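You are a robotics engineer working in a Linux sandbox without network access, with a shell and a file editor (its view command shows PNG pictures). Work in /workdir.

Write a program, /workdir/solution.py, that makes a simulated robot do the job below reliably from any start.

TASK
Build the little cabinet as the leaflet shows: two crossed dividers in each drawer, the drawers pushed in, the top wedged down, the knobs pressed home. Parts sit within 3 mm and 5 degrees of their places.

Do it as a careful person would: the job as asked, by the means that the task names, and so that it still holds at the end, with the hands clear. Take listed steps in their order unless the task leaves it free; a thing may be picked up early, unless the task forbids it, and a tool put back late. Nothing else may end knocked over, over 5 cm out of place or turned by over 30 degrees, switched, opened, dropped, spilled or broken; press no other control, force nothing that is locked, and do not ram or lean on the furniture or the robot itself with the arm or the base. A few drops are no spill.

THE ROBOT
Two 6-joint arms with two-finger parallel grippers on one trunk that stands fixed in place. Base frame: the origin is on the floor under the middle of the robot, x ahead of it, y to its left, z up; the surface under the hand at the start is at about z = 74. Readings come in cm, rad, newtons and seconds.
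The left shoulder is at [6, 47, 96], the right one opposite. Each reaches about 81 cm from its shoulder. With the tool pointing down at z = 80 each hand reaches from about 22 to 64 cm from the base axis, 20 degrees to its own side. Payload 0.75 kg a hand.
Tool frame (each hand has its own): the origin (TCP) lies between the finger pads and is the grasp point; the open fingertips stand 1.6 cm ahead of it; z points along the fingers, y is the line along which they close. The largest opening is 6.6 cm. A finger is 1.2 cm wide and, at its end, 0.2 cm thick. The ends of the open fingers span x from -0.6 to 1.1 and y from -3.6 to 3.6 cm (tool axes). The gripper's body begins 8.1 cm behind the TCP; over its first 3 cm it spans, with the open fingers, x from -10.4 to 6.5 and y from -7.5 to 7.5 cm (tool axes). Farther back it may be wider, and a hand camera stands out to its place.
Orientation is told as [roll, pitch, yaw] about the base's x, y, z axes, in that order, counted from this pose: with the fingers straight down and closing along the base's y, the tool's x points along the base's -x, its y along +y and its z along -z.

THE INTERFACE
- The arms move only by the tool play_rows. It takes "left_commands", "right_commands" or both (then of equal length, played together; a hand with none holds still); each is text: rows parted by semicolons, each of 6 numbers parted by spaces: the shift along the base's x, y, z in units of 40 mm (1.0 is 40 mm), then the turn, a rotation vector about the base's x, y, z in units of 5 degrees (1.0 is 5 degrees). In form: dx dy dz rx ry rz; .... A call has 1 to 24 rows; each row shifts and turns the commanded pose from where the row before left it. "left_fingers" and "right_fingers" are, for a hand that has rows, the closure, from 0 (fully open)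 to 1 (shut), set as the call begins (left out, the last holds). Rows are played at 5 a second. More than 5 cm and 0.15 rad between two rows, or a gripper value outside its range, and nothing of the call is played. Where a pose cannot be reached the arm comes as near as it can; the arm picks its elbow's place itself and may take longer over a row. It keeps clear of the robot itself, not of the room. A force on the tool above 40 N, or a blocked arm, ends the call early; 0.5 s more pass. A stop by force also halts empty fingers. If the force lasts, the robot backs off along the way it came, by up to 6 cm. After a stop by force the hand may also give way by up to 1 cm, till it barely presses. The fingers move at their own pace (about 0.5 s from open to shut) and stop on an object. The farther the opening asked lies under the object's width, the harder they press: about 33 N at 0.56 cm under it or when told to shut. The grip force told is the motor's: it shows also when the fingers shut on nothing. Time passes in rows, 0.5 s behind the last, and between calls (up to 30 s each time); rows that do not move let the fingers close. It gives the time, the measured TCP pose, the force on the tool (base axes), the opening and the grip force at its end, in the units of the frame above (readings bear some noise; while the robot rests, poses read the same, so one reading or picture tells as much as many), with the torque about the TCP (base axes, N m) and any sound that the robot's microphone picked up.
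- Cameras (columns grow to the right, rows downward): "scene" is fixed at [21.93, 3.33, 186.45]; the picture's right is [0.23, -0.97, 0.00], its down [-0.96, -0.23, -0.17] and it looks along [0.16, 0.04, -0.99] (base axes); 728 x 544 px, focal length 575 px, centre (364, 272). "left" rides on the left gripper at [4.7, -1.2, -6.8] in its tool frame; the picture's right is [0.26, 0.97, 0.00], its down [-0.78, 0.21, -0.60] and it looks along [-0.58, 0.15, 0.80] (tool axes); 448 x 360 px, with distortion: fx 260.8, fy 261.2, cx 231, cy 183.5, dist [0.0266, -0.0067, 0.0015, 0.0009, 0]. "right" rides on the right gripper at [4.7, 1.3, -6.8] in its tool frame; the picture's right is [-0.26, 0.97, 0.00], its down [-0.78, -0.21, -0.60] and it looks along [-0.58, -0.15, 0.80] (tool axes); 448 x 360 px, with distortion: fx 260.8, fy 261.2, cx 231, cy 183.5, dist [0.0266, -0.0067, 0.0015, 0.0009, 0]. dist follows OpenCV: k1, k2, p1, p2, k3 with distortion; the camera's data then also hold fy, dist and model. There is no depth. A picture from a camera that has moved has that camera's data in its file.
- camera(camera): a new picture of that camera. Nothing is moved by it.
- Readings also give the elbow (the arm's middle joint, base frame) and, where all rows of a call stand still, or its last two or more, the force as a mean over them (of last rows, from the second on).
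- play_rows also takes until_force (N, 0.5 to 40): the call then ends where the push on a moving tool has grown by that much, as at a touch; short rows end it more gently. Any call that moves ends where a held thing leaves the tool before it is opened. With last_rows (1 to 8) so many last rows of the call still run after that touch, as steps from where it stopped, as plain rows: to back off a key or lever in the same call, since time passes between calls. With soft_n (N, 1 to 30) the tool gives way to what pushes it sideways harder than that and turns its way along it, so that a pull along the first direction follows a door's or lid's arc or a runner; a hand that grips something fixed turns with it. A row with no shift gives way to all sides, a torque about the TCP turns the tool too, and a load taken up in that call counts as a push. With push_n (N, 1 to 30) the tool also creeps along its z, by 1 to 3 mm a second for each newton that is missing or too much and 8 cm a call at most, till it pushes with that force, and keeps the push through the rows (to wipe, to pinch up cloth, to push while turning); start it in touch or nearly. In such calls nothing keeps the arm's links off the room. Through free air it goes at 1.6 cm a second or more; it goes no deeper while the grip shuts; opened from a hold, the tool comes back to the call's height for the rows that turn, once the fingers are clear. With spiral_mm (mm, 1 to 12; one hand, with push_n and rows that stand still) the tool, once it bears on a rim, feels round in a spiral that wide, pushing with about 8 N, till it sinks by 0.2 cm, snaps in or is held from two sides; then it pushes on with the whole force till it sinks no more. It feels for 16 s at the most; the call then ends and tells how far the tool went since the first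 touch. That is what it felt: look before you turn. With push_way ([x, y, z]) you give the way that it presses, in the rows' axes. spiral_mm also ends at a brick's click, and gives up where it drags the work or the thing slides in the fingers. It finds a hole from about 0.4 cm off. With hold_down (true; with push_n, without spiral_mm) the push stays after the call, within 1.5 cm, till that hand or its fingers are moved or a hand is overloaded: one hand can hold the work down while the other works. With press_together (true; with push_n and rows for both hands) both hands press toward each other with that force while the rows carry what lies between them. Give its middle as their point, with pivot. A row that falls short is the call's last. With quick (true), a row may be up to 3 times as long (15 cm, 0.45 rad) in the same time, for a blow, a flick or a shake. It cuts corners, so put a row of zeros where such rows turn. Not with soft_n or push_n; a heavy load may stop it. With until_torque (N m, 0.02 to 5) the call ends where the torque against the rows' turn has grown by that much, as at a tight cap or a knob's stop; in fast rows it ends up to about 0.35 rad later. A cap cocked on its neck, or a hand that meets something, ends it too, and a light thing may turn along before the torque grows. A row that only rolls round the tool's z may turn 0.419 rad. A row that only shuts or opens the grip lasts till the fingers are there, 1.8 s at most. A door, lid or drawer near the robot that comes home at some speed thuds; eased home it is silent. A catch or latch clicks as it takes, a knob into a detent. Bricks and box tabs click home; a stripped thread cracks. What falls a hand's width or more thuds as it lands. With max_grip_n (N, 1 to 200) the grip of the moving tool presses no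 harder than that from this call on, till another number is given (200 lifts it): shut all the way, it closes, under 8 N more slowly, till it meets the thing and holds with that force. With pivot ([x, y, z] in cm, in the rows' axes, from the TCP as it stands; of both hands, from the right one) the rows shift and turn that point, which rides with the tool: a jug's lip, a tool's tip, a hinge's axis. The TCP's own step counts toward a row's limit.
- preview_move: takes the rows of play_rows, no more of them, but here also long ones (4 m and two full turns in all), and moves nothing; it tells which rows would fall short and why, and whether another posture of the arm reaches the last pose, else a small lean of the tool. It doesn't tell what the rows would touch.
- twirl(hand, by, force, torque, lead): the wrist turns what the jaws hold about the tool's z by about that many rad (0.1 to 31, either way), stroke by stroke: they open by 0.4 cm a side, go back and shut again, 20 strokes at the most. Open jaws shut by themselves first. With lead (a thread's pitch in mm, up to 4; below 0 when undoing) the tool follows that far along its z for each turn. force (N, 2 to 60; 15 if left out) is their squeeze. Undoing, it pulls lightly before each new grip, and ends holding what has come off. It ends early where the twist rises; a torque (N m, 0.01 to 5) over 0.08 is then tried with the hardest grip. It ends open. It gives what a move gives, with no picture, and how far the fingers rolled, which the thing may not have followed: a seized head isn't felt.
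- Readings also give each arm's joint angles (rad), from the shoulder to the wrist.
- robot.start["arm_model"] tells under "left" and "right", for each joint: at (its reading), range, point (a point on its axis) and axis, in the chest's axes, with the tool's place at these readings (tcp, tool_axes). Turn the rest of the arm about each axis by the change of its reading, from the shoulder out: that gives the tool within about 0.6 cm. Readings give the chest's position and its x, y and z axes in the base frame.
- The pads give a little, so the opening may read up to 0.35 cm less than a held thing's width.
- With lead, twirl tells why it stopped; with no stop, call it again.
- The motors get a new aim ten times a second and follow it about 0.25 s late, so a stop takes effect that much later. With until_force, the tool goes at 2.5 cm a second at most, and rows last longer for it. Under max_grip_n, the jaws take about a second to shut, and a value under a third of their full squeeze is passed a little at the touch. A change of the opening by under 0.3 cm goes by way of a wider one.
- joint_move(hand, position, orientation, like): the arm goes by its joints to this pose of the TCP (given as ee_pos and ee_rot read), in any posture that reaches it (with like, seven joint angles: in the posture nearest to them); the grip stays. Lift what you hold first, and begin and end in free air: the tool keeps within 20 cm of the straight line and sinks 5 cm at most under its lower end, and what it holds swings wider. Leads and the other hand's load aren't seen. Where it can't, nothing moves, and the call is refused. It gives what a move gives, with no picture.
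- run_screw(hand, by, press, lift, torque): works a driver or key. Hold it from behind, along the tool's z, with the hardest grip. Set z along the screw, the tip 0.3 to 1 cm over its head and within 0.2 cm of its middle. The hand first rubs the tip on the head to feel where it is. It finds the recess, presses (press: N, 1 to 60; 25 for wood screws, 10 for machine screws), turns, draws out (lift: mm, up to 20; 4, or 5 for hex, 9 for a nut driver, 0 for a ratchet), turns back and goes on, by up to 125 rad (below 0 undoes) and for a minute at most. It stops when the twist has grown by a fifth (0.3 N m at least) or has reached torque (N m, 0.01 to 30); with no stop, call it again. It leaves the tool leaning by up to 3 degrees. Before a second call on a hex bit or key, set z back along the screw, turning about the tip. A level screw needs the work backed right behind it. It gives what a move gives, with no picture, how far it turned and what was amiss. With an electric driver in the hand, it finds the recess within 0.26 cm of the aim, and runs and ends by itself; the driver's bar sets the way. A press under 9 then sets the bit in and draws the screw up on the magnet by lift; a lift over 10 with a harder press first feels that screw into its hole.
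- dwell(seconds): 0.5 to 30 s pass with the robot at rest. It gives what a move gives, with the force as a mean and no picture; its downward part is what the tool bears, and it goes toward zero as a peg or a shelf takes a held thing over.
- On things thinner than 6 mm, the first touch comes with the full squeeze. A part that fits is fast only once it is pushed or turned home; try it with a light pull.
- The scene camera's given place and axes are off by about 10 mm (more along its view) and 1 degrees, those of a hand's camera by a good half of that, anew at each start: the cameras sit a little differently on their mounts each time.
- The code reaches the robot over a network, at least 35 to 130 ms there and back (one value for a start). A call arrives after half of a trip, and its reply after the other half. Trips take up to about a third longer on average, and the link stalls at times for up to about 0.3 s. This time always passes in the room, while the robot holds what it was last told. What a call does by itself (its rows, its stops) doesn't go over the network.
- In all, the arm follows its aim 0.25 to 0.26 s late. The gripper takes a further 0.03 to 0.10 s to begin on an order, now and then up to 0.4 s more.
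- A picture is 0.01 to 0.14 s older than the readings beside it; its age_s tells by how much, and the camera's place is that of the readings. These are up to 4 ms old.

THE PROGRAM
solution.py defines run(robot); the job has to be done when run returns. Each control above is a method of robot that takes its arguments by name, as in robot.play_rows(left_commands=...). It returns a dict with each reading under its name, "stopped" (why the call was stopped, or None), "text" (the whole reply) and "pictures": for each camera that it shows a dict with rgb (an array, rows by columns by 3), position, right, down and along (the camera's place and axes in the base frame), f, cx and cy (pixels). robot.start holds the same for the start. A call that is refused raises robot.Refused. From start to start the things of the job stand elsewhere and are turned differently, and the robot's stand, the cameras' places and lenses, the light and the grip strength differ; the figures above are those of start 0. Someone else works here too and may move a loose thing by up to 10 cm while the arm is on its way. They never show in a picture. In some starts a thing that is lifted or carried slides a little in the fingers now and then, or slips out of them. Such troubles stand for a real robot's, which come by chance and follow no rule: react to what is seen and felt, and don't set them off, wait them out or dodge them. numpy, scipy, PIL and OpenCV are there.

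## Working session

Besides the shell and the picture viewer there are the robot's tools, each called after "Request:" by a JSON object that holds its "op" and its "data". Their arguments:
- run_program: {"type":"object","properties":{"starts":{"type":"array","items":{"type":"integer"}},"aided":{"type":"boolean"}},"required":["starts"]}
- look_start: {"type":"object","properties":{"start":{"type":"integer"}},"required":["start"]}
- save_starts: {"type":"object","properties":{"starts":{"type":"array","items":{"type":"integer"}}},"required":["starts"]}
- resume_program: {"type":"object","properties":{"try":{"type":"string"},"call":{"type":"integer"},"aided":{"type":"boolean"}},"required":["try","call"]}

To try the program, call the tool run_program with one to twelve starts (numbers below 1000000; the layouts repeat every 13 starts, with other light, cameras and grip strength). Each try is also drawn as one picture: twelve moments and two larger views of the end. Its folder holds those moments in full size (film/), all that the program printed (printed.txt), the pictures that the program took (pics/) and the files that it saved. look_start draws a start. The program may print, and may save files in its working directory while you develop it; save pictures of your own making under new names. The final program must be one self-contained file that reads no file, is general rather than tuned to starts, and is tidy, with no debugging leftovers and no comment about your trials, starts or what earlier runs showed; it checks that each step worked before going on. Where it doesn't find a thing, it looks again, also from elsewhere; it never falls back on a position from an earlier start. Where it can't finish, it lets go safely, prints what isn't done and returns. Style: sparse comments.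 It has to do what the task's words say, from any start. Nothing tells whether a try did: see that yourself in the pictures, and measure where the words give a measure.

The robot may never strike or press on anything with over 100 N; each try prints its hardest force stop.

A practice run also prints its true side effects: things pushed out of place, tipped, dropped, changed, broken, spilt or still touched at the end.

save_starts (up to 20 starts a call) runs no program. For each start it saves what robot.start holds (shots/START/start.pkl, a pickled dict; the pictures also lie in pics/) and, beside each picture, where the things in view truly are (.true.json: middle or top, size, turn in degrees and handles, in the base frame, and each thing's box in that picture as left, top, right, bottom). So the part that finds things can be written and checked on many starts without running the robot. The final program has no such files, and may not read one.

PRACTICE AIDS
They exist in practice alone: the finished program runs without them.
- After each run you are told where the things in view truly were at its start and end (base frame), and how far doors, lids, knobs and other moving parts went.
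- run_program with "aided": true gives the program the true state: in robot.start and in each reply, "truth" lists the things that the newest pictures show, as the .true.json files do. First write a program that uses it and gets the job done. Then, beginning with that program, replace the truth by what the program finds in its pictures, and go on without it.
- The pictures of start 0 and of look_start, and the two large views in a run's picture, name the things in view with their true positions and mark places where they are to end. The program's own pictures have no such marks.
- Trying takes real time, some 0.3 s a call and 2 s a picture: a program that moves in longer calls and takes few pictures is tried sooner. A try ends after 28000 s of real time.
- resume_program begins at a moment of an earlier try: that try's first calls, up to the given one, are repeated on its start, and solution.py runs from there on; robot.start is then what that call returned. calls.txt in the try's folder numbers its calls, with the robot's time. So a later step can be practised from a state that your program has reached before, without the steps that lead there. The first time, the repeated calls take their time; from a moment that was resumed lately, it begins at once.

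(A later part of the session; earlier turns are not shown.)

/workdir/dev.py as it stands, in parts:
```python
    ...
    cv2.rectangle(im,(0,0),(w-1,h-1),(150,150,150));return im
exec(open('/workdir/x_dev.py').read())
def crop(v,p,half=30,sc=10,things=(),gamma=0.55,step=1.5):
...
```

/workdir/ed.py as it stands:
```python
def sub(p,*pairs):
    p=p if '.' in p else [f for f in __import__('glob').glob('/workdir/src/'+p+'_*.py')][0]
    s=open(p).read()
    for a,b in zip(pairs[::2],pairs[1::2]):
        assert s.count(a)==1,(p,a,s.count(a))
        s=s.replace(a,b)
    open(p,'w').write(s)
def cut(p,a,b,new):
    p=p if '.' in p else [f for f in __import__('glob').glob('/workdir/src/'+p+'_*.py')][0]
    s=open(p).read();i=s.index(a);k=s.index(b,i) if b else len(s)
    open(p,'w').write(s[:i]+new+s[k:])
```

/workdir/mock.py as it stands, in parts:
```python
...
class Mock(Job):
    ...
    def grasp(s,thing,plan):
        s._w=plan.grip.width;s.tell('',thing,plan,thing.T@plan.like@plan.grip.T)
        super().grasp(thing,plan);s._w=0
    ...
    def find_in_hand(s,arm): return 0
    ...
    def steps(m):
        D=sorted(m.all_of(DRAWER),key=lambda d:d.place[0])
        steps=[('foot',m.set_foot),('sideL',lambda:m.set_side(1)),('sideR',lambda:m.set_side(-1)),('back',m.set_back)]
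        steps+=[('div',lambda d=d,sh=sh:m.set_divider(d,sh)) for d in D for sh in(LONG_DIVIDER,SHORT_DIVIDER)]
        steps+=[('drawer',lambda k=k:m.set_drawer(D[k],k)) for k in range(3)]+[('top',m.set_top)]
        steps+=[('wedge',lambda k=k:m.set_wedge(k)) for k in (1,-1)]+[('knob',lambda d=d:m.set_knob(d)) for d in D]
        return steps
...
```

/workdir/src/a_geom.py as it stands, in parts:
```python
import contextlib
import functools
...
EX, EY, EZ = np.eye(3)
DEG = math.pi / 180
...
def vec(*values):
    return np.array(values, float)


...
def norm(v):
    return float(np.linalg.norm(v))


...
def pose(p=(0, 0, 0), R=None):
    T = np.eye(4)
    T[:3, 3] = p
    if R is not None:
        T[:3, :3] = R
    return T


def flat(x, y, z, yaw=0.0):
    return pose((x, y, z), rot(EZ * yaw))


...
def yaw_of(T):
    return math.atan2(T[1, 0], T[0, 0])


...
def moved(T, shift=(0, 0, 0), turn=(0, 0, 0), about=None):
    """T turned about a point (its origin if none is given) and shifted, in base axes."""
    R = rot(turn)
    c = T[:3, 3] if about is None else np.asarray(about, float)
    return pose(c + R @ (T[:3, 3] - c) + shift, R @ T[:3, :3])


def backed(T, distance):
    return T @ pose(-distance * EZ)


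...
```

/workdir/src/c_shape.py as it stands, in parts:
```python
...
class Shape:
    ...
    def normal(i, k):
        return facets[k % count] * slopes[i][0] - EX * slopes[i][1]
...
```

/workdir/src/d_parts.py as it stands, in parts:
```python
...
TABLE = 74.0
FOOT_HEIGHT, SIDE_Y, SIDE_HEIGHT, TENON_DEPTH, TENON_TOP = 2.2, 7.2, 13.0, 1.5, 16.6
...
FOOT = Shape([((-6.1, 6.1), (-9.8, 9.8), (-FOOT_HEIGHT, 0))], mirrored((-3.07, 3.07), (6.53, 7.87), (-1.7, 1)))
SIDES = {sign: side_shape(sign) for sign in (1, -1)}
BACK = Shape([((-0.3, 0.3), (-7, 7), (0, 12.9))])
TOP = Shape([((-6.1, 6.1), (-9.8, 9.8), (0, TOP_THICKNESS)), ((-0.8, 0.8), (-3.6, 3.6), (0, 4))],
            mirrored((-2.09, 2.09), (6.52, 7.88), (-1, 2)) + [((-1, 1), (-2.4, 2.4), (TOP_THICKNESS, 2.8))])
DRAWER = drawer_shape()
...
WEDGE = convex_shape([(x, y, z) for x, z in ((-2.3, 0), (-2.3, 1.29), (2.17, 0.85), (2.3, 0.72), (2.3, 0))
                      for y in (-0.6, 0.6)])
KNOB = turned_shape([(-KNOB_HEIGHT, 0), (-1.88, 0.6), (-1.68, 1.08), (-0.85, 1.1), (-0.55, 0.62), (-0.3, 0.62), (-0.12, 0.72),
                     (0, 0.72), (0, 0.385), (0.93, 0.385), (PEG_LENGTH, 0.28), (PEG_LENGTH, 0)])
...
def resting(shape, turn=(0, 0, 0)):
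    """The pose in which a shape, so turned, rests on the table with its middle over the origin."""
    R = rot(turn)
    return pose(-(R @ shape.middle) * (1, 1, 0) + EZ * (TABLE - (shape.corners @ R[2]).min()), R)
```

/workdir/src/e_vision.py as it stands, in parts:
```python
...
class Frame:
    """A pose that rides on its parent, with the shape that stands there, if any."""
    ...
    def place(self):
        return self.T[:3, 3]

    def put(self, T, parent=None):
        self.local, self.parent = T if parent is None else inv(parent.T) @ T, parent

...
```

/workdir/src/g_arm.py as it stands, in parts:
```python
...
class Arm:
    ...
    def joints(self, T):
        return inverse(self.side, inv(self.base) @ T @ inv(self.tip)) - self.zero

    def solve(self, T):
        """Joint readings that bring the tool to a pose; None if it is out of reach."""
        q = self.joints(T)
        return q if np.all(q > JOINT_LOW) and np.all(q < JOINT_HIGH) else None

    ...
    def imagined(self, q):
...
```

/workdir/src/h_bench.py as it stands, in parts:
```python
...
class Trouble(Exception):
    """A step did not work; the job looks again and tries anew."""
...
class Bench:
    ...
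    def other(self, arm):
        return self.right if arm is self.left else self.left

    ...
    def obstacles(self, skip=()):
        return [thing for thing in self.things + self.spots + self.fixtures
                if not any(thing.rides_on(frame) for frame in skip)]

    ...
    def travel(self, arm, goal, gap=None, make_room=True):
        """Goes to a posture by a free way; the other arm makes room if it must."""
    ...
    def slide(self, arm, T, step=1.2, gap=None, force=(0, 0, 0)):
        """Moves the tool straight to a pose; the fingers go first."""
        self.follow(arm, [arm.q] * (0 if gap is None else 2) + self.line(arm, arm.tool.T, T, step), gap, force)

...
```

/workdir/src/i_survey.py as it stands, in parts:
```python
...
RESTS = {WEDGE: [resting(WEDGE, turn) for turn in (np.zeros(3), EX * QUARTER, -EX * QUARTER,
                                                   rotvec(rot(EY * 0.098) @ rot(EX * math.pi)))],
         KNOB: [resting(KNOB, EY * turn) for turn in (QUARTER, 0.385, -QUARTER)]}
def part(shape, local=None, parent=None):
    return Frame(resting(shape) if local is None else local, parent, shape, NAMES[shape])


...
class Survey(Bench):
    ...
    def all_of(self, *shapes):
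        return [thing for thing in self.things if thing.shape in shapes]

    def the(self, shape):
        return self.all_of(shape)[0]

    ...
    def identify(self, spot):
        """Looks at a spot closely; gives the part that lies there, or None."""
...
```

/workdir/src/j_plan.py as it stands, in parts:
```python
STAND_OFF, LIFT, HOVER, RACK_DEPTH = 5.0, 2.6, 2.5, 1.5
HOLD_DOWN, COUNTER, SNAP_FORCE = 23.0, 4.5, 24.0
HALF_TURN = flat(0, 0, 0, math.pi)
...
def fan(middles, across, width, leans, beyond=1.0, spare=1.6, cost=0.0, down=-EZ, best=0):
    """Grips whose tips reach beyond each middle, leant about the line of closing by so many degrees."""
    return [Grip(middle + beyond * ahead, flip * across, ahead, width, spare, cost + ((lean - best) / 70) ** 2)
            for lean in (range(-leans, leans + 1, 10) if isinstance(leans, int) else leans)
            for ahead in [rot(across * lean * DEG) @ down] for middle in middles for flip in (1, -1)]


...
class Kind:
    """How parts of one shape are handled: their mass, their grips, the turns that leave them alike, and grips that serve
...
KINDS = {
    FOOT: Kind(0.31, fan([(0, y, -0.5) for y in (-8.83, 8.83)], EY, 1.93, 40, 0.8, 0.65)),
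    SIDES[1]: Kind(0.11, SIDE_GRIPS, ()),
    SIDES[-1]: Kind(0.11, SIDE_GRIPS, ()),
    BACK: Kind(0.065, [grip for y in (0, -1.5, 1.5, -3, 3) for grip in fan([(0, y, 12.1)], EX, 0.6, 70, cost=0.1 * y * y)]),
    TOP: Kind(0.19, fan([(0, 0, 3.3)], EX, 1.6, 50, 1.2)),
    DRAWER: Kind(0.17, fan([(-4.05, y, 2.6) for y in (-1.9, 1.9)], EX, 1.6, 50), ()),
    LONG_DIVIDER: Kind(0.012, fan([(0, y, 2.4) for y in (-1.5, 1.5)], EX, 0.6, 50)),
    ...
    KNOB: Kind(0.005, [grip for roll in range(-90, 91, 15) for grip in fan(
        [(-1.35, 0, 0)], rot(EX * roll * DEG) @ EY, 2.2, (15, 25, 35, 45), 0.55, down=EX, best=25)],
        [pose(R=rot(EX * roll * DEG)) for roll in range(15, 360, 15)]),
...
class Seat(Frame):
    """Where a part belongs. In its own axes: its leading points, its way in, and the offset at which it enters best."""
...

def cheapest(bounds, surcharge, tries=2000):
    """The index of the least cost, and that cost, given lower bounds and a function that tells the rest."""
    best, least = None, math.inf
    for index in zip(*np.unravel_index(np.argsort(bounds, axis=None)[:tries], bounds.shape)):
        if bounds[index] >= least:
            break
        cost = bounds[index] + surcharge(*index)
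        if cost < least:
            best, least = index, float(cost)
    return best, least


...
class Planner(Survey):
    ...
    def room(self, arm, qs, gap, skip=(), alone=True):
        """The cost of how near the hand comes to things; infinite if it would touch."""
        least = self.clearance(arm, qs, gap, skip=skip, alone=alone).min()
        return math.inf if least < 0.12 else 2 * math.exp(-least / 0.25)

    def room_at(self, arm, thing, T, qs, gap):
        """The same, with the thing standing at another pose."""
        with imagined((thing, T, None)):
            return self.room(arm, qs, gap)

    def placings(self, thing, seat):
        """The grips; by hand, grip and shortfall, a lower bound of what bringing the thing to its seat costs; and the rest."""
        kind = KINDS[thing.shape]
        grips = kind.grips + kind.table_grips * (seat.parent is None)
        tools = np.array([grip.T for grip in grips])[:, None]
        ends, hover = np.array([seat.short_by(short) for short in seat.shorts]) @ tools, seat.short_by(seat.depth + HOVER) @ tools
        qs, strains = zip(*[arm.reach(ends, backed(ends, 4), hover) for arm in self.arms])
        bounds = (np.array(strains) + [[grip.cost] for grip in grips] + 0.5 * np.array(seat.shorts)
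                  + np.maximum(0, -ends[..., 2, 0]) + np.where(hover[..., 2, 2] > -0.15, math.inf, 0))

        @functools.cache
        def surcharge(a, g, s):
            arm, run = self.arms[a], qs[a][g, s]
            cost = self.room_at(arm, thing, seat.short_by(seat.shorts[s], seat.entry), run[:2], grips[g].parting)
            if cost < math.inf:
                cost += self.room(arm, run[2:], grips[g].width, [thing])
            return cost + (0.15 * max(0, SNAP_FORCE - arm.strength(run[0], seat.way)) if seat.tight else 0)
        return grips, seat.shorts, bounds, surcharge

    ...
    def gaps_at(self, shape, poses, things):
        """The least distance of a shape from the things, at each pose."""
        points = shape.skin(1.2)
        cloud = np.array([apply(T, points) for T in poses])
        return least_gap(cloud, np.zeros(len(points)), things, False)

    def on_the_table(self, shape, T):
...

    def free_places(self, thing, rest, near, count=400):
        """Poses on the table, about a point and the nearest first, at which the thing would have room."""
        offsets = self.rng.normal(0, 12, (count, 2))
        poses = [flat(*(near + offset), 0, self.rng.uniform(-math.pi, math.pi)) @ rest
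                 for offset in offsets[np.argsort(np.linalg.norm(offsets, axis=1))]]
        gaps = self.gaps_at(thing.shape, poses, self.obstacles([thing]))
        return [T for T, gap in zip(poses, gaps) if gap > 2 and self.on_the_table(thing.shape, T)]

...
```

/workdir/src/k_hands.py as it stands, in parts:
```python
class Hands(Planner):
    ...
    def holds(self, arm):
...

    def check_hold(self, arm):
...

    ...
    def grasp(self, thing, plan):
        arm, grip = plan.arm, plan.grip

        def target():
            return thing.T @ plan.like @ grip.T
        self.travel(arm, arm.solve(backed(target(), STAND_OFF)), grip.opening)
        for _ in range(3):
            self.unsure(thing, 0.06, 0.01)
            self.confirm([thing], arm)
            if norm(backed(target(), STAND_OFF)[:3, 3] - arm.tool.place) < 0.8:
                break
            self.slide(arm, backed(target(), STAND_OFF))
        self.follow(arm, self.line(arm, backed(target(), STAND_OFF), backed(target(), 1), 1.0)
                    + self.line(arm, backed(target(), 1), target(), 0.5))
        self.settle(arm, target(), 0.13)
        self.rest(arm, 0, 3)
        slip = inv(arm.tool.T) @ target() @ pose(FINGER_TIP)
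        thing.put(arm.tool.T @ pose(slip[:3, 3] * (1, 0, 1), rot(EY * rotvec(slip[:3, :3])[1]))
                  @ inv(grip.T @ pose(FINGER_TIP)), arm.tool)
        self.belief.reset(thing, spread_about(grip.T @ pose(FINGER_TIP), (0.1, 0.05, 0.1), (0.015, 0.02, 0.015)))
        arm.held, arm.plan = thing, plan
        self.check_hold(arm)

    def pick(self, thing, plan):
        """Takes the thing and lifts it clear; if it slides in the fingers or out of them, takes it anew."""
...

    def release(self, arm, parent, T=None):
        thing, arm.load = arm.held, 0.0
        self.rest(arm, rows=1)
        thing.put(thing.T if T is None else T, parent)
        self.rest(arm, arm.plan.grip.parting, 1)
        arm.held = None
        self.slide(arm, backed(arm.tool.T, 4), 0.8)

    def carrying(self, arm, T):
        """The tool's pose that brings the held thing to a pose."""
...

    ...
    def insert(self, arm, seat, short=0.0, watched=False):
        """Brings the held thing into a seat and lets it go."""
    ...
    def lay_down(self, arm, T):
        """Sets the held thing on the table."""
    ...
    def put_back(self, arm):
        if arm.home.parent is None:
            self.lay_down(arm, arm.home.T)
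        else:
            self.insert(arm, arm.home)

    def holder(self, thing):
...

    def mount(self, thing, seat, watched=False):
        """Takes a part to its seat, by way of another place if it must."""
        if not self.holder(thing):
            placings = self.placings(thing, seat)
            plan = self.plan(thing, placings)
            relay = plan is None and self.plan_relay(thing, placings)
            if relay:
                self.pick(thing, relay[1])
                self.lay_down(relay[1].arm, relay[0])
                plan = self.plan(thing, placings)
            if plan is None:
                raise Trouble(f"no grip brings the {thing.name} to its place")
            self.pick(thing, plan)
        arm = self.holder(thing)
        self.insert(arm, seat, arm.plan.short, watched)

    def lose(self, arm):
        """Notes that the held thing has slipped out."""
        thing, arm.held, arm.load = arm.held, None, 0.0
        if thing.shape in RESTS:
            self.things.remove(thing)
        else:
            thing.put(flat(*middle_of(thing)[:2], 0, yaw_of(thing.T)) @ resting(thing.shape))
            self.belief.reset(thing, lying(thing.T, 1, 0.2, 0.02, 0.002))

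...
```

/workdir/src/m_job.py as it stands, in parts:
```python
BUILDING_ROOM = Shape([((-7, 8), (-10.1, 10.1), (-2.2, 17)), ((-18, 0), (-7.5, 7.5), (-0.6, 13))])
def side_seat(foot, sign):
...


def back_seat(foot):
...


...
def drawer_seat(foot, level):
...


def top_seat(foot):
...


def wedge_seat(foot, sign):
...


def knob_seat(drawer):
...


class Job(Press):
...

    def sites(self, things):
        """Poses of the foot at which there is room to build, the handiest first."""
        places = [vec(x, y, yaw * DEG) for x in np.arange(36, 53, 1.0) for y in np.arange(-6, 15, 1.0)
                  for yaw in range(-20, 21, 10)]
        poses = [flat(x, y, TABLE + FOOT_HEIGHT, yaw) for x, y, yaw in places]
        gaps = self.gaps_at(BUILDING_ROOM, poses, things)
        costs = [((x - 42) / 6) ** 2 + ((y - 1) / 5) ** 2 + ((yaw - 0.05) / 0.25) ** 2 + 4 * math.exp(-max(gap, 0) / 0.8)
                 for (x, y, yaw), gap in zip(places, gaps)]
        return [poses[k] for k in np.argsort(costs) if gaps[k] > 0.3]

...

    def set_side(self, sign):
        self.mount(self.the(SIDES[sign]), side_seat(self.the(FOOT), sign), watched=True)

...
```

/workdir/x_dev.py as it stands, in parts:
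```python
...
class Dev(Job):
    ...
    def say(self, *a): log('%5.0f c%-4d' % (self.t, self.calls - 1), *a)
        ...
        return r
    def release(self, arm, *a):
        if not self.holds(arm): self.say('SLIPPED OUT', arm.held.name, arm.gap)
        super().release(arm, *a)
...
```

View /workdir/v/a.png

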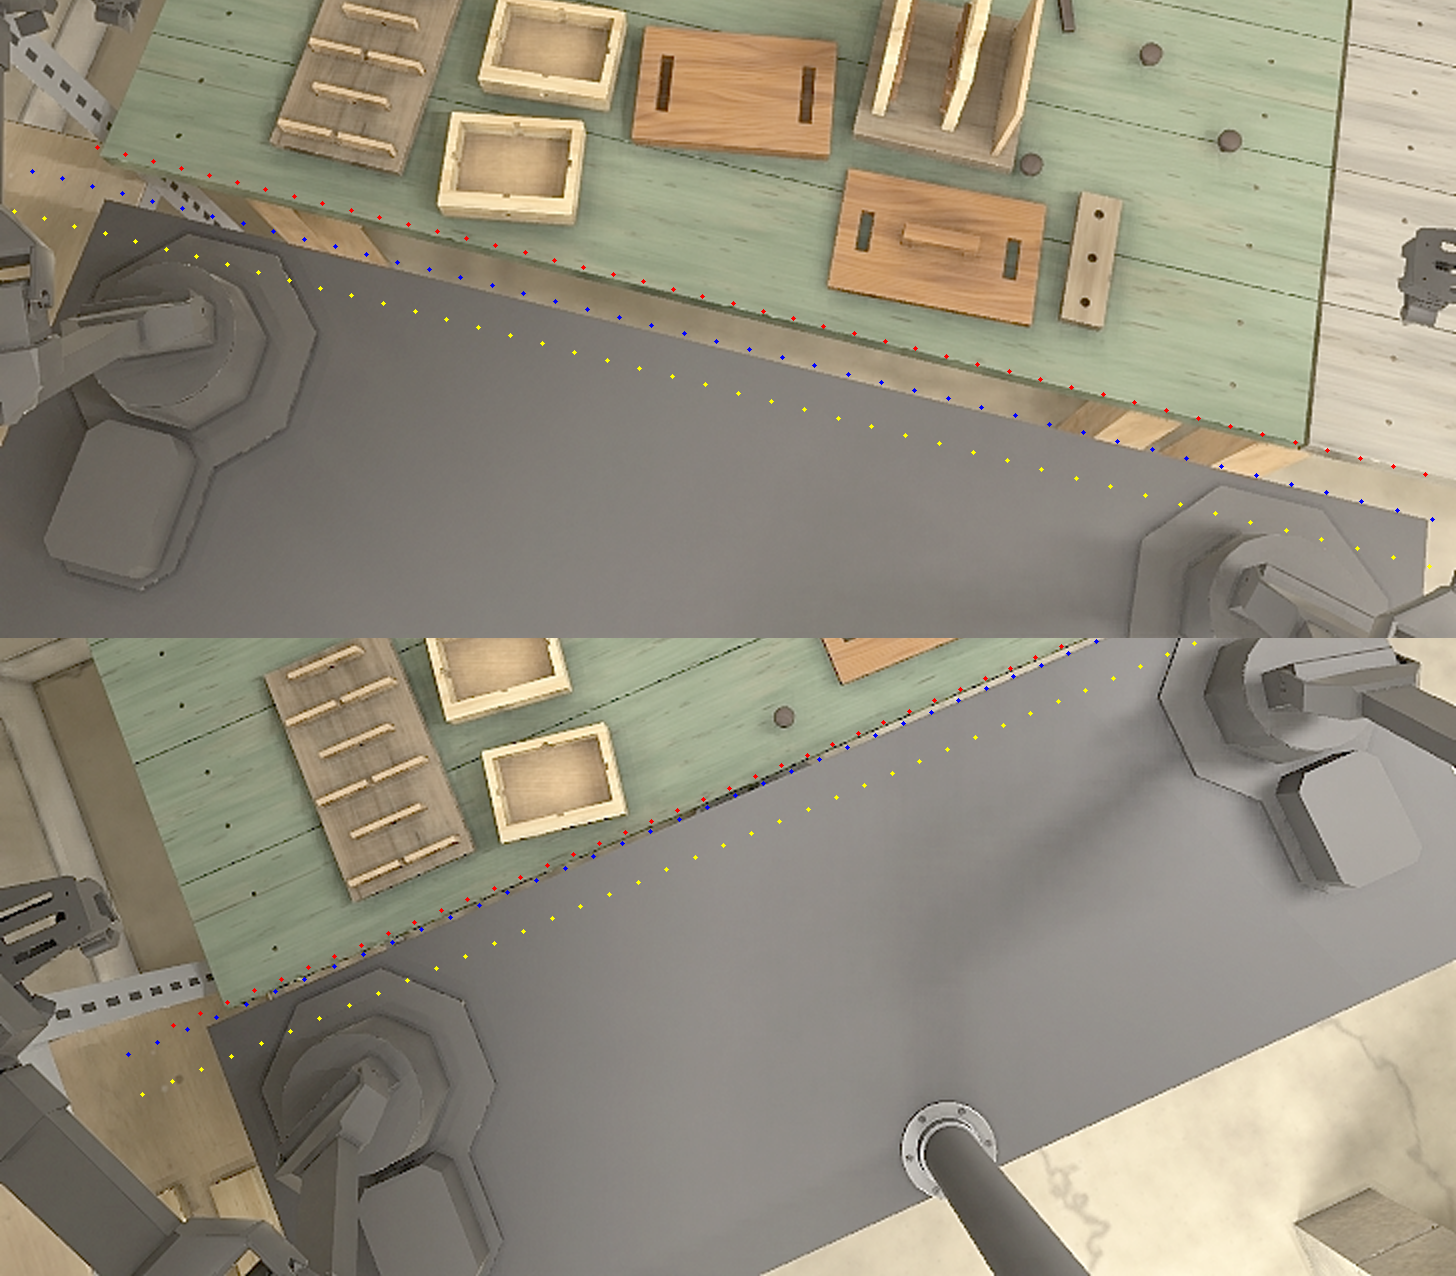

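```bash
cd /workdir && python3 - <<'E'
from ed import *
sub('j','''    DRAWER: Kind(0.17, fan([(-4.05, y, 2.6) for y in (-1.9, 1.9)], EX, 1.6, 50), ()),''',
'''    DRAWER: Kind(0.17, fan([(-4.05, y, 2.6) for y in (-1.9, 1.9)], EX, 1.6, 50), (),
                 fan([(4.4, y, 2.6) for y in (-1.9, 1.9)], EX, 0.9, 30, cost=0.5)),''',
'(15, 25, 35, 45), 0.55','(15, 25, 35, 45, 55), 0.55',
'''    def room_at(self, arm, thing, T, qs, gap):
        """The same, with the thing standing at another pose."""
        with imagined((thing, T, None)):
            return self.room(arm, qs, gap)

    def placings(self, thing, seat):
        """The grips; by hand, grip and shortfall, a lower bound of what bringing the thing to its seat costs; and the rest."""
        kind = KINDS[thing.shape]
''','''    def room_at(self, arm, thing, T, qs, gap, alone=True):
        """The same, with the thing standing at another pose."""
        with imagined((thing, T, None)):
            return self.room(arm, qs, gap, alone=alone)

    def placings(self, thing, seat, only=None):
        """The ways to bring a thing to its seat: by either hand, or by one only while the other stays where it is."""
        kind = KINDS[thing.shape]
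''','''                  + np.maximum(0, -ends[..., 2, 0]) + np.where(hover[..., 2, 2] > -0.15, math.inf, 0))
''','''                  + np.maximum(0, -ends[..., 2, 0]) + np.where(hover[..., 2, 2] > -0.15, math.inf, 0))
        bounds[[only not in (None, arm) for arm in self.arms]] = math.inf
''','run[:2], grips[g].parting)','run[:2], grips[g].parting, not only)','return grips, seat.shorts, bounds, surcharge','return Placings(grips, seat.shorts, bounds, surcharge)',
'''def cheapest(''','''# By hand, grip and shortfall: a lower bound of the cost, and a function that tells the rest.
Placings = collections.namedtuple("Placings", "grips shorts bounds surcharge")


def cheapest(''')
cut('j','    def free_places','','''    def free_places(self, thing, near, avoid=(), count=600):
        """Poses on the table, about a point and the nearest first, at which the thing would have room."""
        rest = RESTS[thing.shape][0] if thing.shape in RESTS else resting(thing.shape)
        offsets = self.rng.normal(0, 12, (count, 2))
        sway = math.pi if thing.shape is WEDGE else 0.3
        poses = [flat(*(near + offset), 0, yaw_of(thing.T) * (thing.shape is not KNOB) + self.rng.uniform(-sway, sway)) @ rest
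                 for offset in offsets[np.argsort(np.linalg.norm(offsets, axis=1))]]
        gaps = self.gaps_at(thing.shape, poses, self.obstacles([thing]) + list(avoid))
        return [T for T, gap in zip(poses, gaps) if gap > 1.5 and self.on_the_table(thing.shape, T)]

    def plan_relay(self, thing, placings):
        """A place on the table from which the thing can be taken to its seat, and the plan that puts it there."""
        found = []
        for T in self.free_places(thing, vec(35, 10))[:150]:
            onward = len(found) < 5 and self.plan(thing, placings, T)
            plan = onward and self.plan(thing, self.placings(thing, Seat(T)))
            if plan:
                found.append((onward.cost + plan.cost, T, plan))
        return min(found, key=lambda entry: entry[0])[1:] if found else None

    def plan_handover(self, thing, placings):
        """A pose in the air at which the thing can change hands, the giver's plan and the taker's."""
        found = []
        for x, y, yaw in itertools.product((28, 33), (-5, 0, 5), (-20, 0, 20)):
            T = flat(x, y, TABLE + 12, yaw * DEG)
            taking = self.gaps_at(thing.shape, [T], self.obstacles([thing]))[0] > 2.5 and self.plan(thing, placings, T)
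            if taking:
                with taking.arm.imagined(taking.arm.joints(T @ taking.like @ taking.grip.T)):
                    giving = self.plan(thing, self.placings(thing, Seat(T), self.other(taking.arm)))
                if giving:
                    found.append((giving.cost + taking.cost, T, giving, taking))
        return min(found, key=lambda entry: entry[0])[1:] if found else None
''')
sub('a','import contextlib','import collections\nimport contextlib')
sub('k','''        self.travel(arm, arm.solve(backed(target(), STAND_OFF)), grip.opening)
''','''        self.travel(arm, arm.solve(backed(target(), STAND_OFF)), grip.opening, not self.holder(thing))
''','''        self.rest(arm, 0, 3)
        slip''','''        self.rest(arm, 0, 3)
        arm.plan = plan
        if not self.holds(arm):
            self.let_go(arm)
            raise Trouble(f"the fingers missed the {thing.name}")
        slip''','''        arm.held, arm.plan = thing, plan
        self.check_hold(arm)
''','''        arm.held = thing
''','''    def release(self, arm, parent, T=None):
        thing, arm.load = arm.held, 0.0
        self.rest(arm, rows=1)
        thing.put(thing.T if T is None else T, parent)
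        self.rest(arm, arm.plan.grip.parting, 1)
        arm.held = None
        self.slide(arm, backed(arm.tool.T, 4), 0.8)
''','''    def let_go(self, arm):
        arm.held, arm.load = None, 0.0
        self.rest(arm, arm.plan.grip.parting, 1)
        self.slide(arm, backed(arm.tool.T, 4), 0.8)

    def release(self, arm, parent, T):
        arm.load = 0.0
        self.rest(arm, rows=1)
        arm.held.put(T, parent)
        self.let_go(arm)
''','''        if arm.home.parent is None:
            self.lay_down(arm, arm.home.T)
        else:
            self.insert(arm, arm.home)
''','''        if arm.home and arm.home.parent:
            self.insert(arm, arm.home)
        elif arm.home:
            self.lay_down(arm, arm.home.T)

    def hand_over(self, thing, T, giving, taking):
        self.pick(thing, giving)
        self.travel(giving.arm, giving.arm.solve(self.carrying(giving.arm, T)))
        self.find_in_hand(giving.arm)
        self.grasp(thing, taking)
        taking.arm.load, taking.arm.home = KINDS[thing.shape].mass, None
        self.let_go(giving.arm)
        self.find_in_hand(taking.arm)
''')
cut('k','    def mount(','    def lose(','''    def fetch(self, thing, seat):
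        """Takes a part in a grip that suits its seat, by way of another place or of the other hand if it must."""
        placings = self.placings(thing, seat)
        plan = self.plan(thing, placings)
        if (plan is None or plan.cost > AWKWARD) and thing.shape is BACK:
            handover = self.plan_handover(thing, placings)
            if handover and (plan is None or handover[2].cost < plan.cost - 0.5):
                return self.hand_over(thing, *handover)
        if plan is None and thing.parent is None:
            relay = self.plan_relay(thing, placings)
            if relay:
                self.pick(thing, relay[1])
                self.lay_down(relay[1].arm, relay[0])
                plan = self.plan(thing, self.placings(thing, seat))
        if plan is None:
            raise Trouble(f"no grip brings the {thing.name} to its place")
        self.pick(thing, plan)

    def mount(self, thing, seat, watched=False):
        if not self.holder(thing):
            self.fetch(thing, seat)
        arm = self.holder(thing)
        self.insert(arm, seat, arm.plan.short, watched)

    def move_aside(self, thing, room):
        for T in self.free_places(thing, thing.place[:2], [room])[:40]:
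            plan = self.plan(thing, self.placings(thing, Seat(T)))
            if plan:
                self.pick(thing, plan)
                return self.lay_down(plan.arm, T)
        raise Trouble(f"the {thing.name} is in the way")

''')
sub('j','HOLD_DOWN, COUNTER','AWKWARD = 4.0\nHOLD_DOWN, COUNTER')
cut('m','    def sites(','    def set_side','''    def sites(self):
        """Poses of the foot at which the large things leave room to build, the likeliest first, each with a cost."""
        foot = self.the(FOOT)
        places = np.array(list(itertools.product(range(40, 53), range(-6, 17), range(-20, 21, 10))))
        poses = [flat(x, y, TABLE + FOOT_HEIGHT, yaw * DEG) for x, y, yaw in places]
        things = self.obstacles([foot])
        gaps = self.gaps_at(BUILDING_ROOM, poses, [thing for thing in things if thing.shape not in RESTS])
        crowding = 3 * np.exp(-np.abs(gaps) / 0.8) + 2 * (self.gaps_at(BUILDING_ROOM, poses, things) < 0.3)
        odds = crowding + (((places - (45, 3, -5)) / (5, 10, 20)) ** 2).sum(1) + self.rng.uniform(size=len(places))
        return [(poses[k], crowding[k]) for k in np.argsort(odds) if gaps[k] > 0.3]

    def effort(self, site):
        """What the building would cost with the foot at a site."""
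        foot, drawers = self.the(FOOT), self.all_of(DRAWER)
        knobs = [thing for thing in self.things + self.spots if thing.shape is KNOB] + [part(KNOB)] * 3
        steps = [(foot, Seat(site)), *[(self.the(SIDES[sign]), side_seat(foot, sign)) for sign in (1, -1)],
                 (self.the(BACK), back_seat(foot)), *[(drawer, drawer_seat(foot, k)) for k, drawer in enumerate(drawers)],
                 (self.the(TOP), top_seat(foot)), *[(part(WEDGE), wedge_seat(foot, sign)) for sign in (1, -1)],
                 (knobs[0], knob_seat(drawers[0])), (knobs[1], knob_seat(drawers[2]))]
        total = 0
        with contextlib.ExitStack() as built:
            for thing, seat in steps:
                placings = self.placings(thing, seat)
                plan = self.plan(thing, placings)
                cost = cheapest(placings.bounds, placings.surcharge)[1] + 3
                if plan is None and (cost == math.inf or thing.shape in (FOOT, *SIDES.values())):
                    return math.inf
                total += min(cost, plan.cost) if plan else cost
                built.enter_context(imagined((thing, seat.T, seat.parent)))
        return total

    def choose_site(self):
        rated = []
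        for site, crowding in self.sites()[:80]:
            with imagined(*[(thing, moved(thing.T, -50 * EZ), None) for thing in self.in_the_way(site, RESTS)]):
                cost = self.effort(site) + crowding
            if cost < math.inf:
                rated.append((cost, site))
            if len(rated) == 8:
                break
        if not rated:
            raise Trouble("there is no room to build")
        return min(rated, key=lambda entry: entry[0])[1]

    def in_the_way(self, site, shapes):
        return [thing for thing in self.things + self.spots if thing.parent is None and thing.shape in shapes
                and self.gaps_at(BUILDING_ROOM, [site], [thing])[0] < 0.2]

    def clear(self, site, shapes):
        for thing in self.in_the_way(site, shapes):
            thing = self.identify(thing) if thing in self.spots else thing
            if thing:
                self.move_aside(thing, Frame(site, None, BUILDING_ROOM))

    def set_foot(self):
        foot = self.the(FOOT)
        if not self.holder(foot):
            self.site = self.choose_site()
            self.clear(self.site, RESTS)
            self.fetch(foot, Seat(self.site))
        self.lay_down(self.holder(foot), self.site)

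''')
sub('x_dev.py','''    def release(self, arm, *a):''','''    def choose_site(self):
        t = time.process_time(); T = super().choose_site(); self.say('SITE', T[:2, 3], round(yaw_of(T) / DEG), '%.0fs' % (time.process_time() - t)); return T
    def release(self, arm, *a):''')
sub('mock.py',"""    D=sorted(m.all_of(DRAWER),key=lambda d:d.place[0])
        steps=""","""    D=sorted(m.all_of(DRAWER),key=lambda d:-d.place[0])
        steps=""")
E
(python3 mock.py -q 0 1 2 3 4 5 6 > /tmp/a0 2>&1 &  python3 mock.py -q 7 8 9 10 11 12 > /tmp/a4 2>&1; wait); cat /tmp/a0 /tmp/a4
```

```text
Still running in the background as job /tmp/bash_jobs.1000/e2539264776a (pid 7034).
```

```bash
cd /workdir; cat /tmp/a0 /tmp/a4; ps aux | grep mock | head
```

```text
  !! div no grip brings the long divider to its place
7 site [45.  2.] 0 sim 121 cpu 27 foot:l1.3 lefts:r1.3 right:r0.6 back:r3.5
8 site [44. -0.] 0 sim 755 cpu 87 foot:l1.7 lefts:r0.9 right:r0.5 back:r2.4 longd:l1.1 short:l1.0 longd:l0.8 short:l0.8 longd:l0.8 short:l0.8 drawe:l3.0 pushd:l1.2 drawe:l1.6 pushd:l0.8 drawe:l0.9 top:r0.6 wedge:r1.9 wedge:l1.6 wedge:r1.6 knob:r2.5 pusht:l0.5 F:r19.9 pushk:r2.4 pusht:l0.4 F:r20.0 knob:r1.8 pusht:l1.7 F:r19.7 pushk:r2.0 pusht:l0.4 F:r19.9 knob:r1.3 pusht:l0.6 F:r19.9 pushk:r1.9 pusht:l0.4 F:r20.0
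9 site [42.  2.] 0 sim 813 cpu 96 foot:l1.2 lefts:r1.0 right:r0.5 back:r2.3 longd:l1.0 short:l0.9 longd:l0.8 short:l0.8 longd:l0.8 short:l0.8 drawe:l3.0 pushd:l1.9 drawe:l1.6 pushd:l0.8 drawe:l1.1 drawe:l0.8 top:r0.6 wedge:r4.8 wedge:l1.8 wedge:r1.6 knob:r2.5 pusht:l0.4 F:r19.0 pushk:l2.3 pusht:r0.6 F:l20.7 knob:r2.1 pusht:l1.9 F:r19.0 pushk:l2.0 pusht:r0.6 F:l20.8 knob:r1.5 pusht:l0.8 F:r19.0 pushk:l1.7 pusht:r0.6 F:l20.7
10 site [44. 10.] 0 sim 858 cpu 78 foot:l1.5 lefts:l1.8 right:r0.7 back:r2.2 back:l0.8 longd:l1.8 short:l1.2 longd:l0.8 short:l0.8 longd:l0.8 short:l0.8 drawe:l3.0 pushd:l0.8 drawe:l1.5 pushd:l0.7 drawe:l0.5 top:l0.9 wedge:r3.1 wedge:l2.0 wedge:r1.6 knob:r3.2 pusht:l0.4 F:r15.2 pushk:l1.1 pusht:r1.8 F:l25.2 knob:r2.8 pusht:l0.5 F:r15.0 pushk:l0.8 pusht:r1.8 F:l25.2 knob:r2.6 pusht:l0.5 F:r15.1 pushk:l0.8 pusht:r1.8 F:l25.4
  !! wedge no grip brings the wedge to its place
11 site [44. 12.] 0 sim 576 cpu 56 foot:l1.2 lefts:l1.2 right:r0.9 back:r2.2 back:l0.6 longd:l1.0 short:l0.9 longd:l0.8 short:l0.8 longd:l0.8 short:l0.8 drawe:l2.9 pushd:l1.0 drawe:l1.5 pushd:l0.8 drawe:l0.5 top:l0.9 wedge:r2.3 wedge:l3.3 pushw:l1.3
  !! div no grip brings the long divider to its place
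12 site [42. 12.] -10 sim 184 cpu 36 foot:l1.4 lefts:l2.4 right:r1.0 back:r2.3 back:l0.6
agent     7172  0.0  0.0   4320  2616 ?        S    00:18   0:00 grep mock
```

```bash
cat /tmp/bash_jobs.1000/e2539264776a/stdout | tail -50; ps aux | grep -v grep | grep -i mock; pkill -f mock.py; cd /workdir; wc -l src/*; ls
```

```text
   111 src/a_geom.py
    45 src/b_kin.py
   141 src/c_shape.py
    84 src/d_parts.py
   293 src/e_vision.py
   139 src/f_find.py
   164 src/g_arm.py
   286 src/h_bench.py
   198 src/i_survey.py
   228 src/j_plan.py
   347 src/k_hands.py
    62 src/l_press.py
   153 src/m_job.py
  2251 total
build.py
cfg.json
dev.py
dims.py
e1.py
e2.py
e3.py
e4.py
ed.py
mk.sh
mock.py
old
pics
runs
sheet.py
shots
show.py
solution.py
src
src_bak_2320
start0
t10.py
t11.py
t12.py
t13.py
t14.py
t15.py
t16.py
t17.py
t18.py
t5.py
t6.py
t7.py
t8.py
t9.py
v
x1.py
x2.py
x3.py
x4.py
x_dev.py
```

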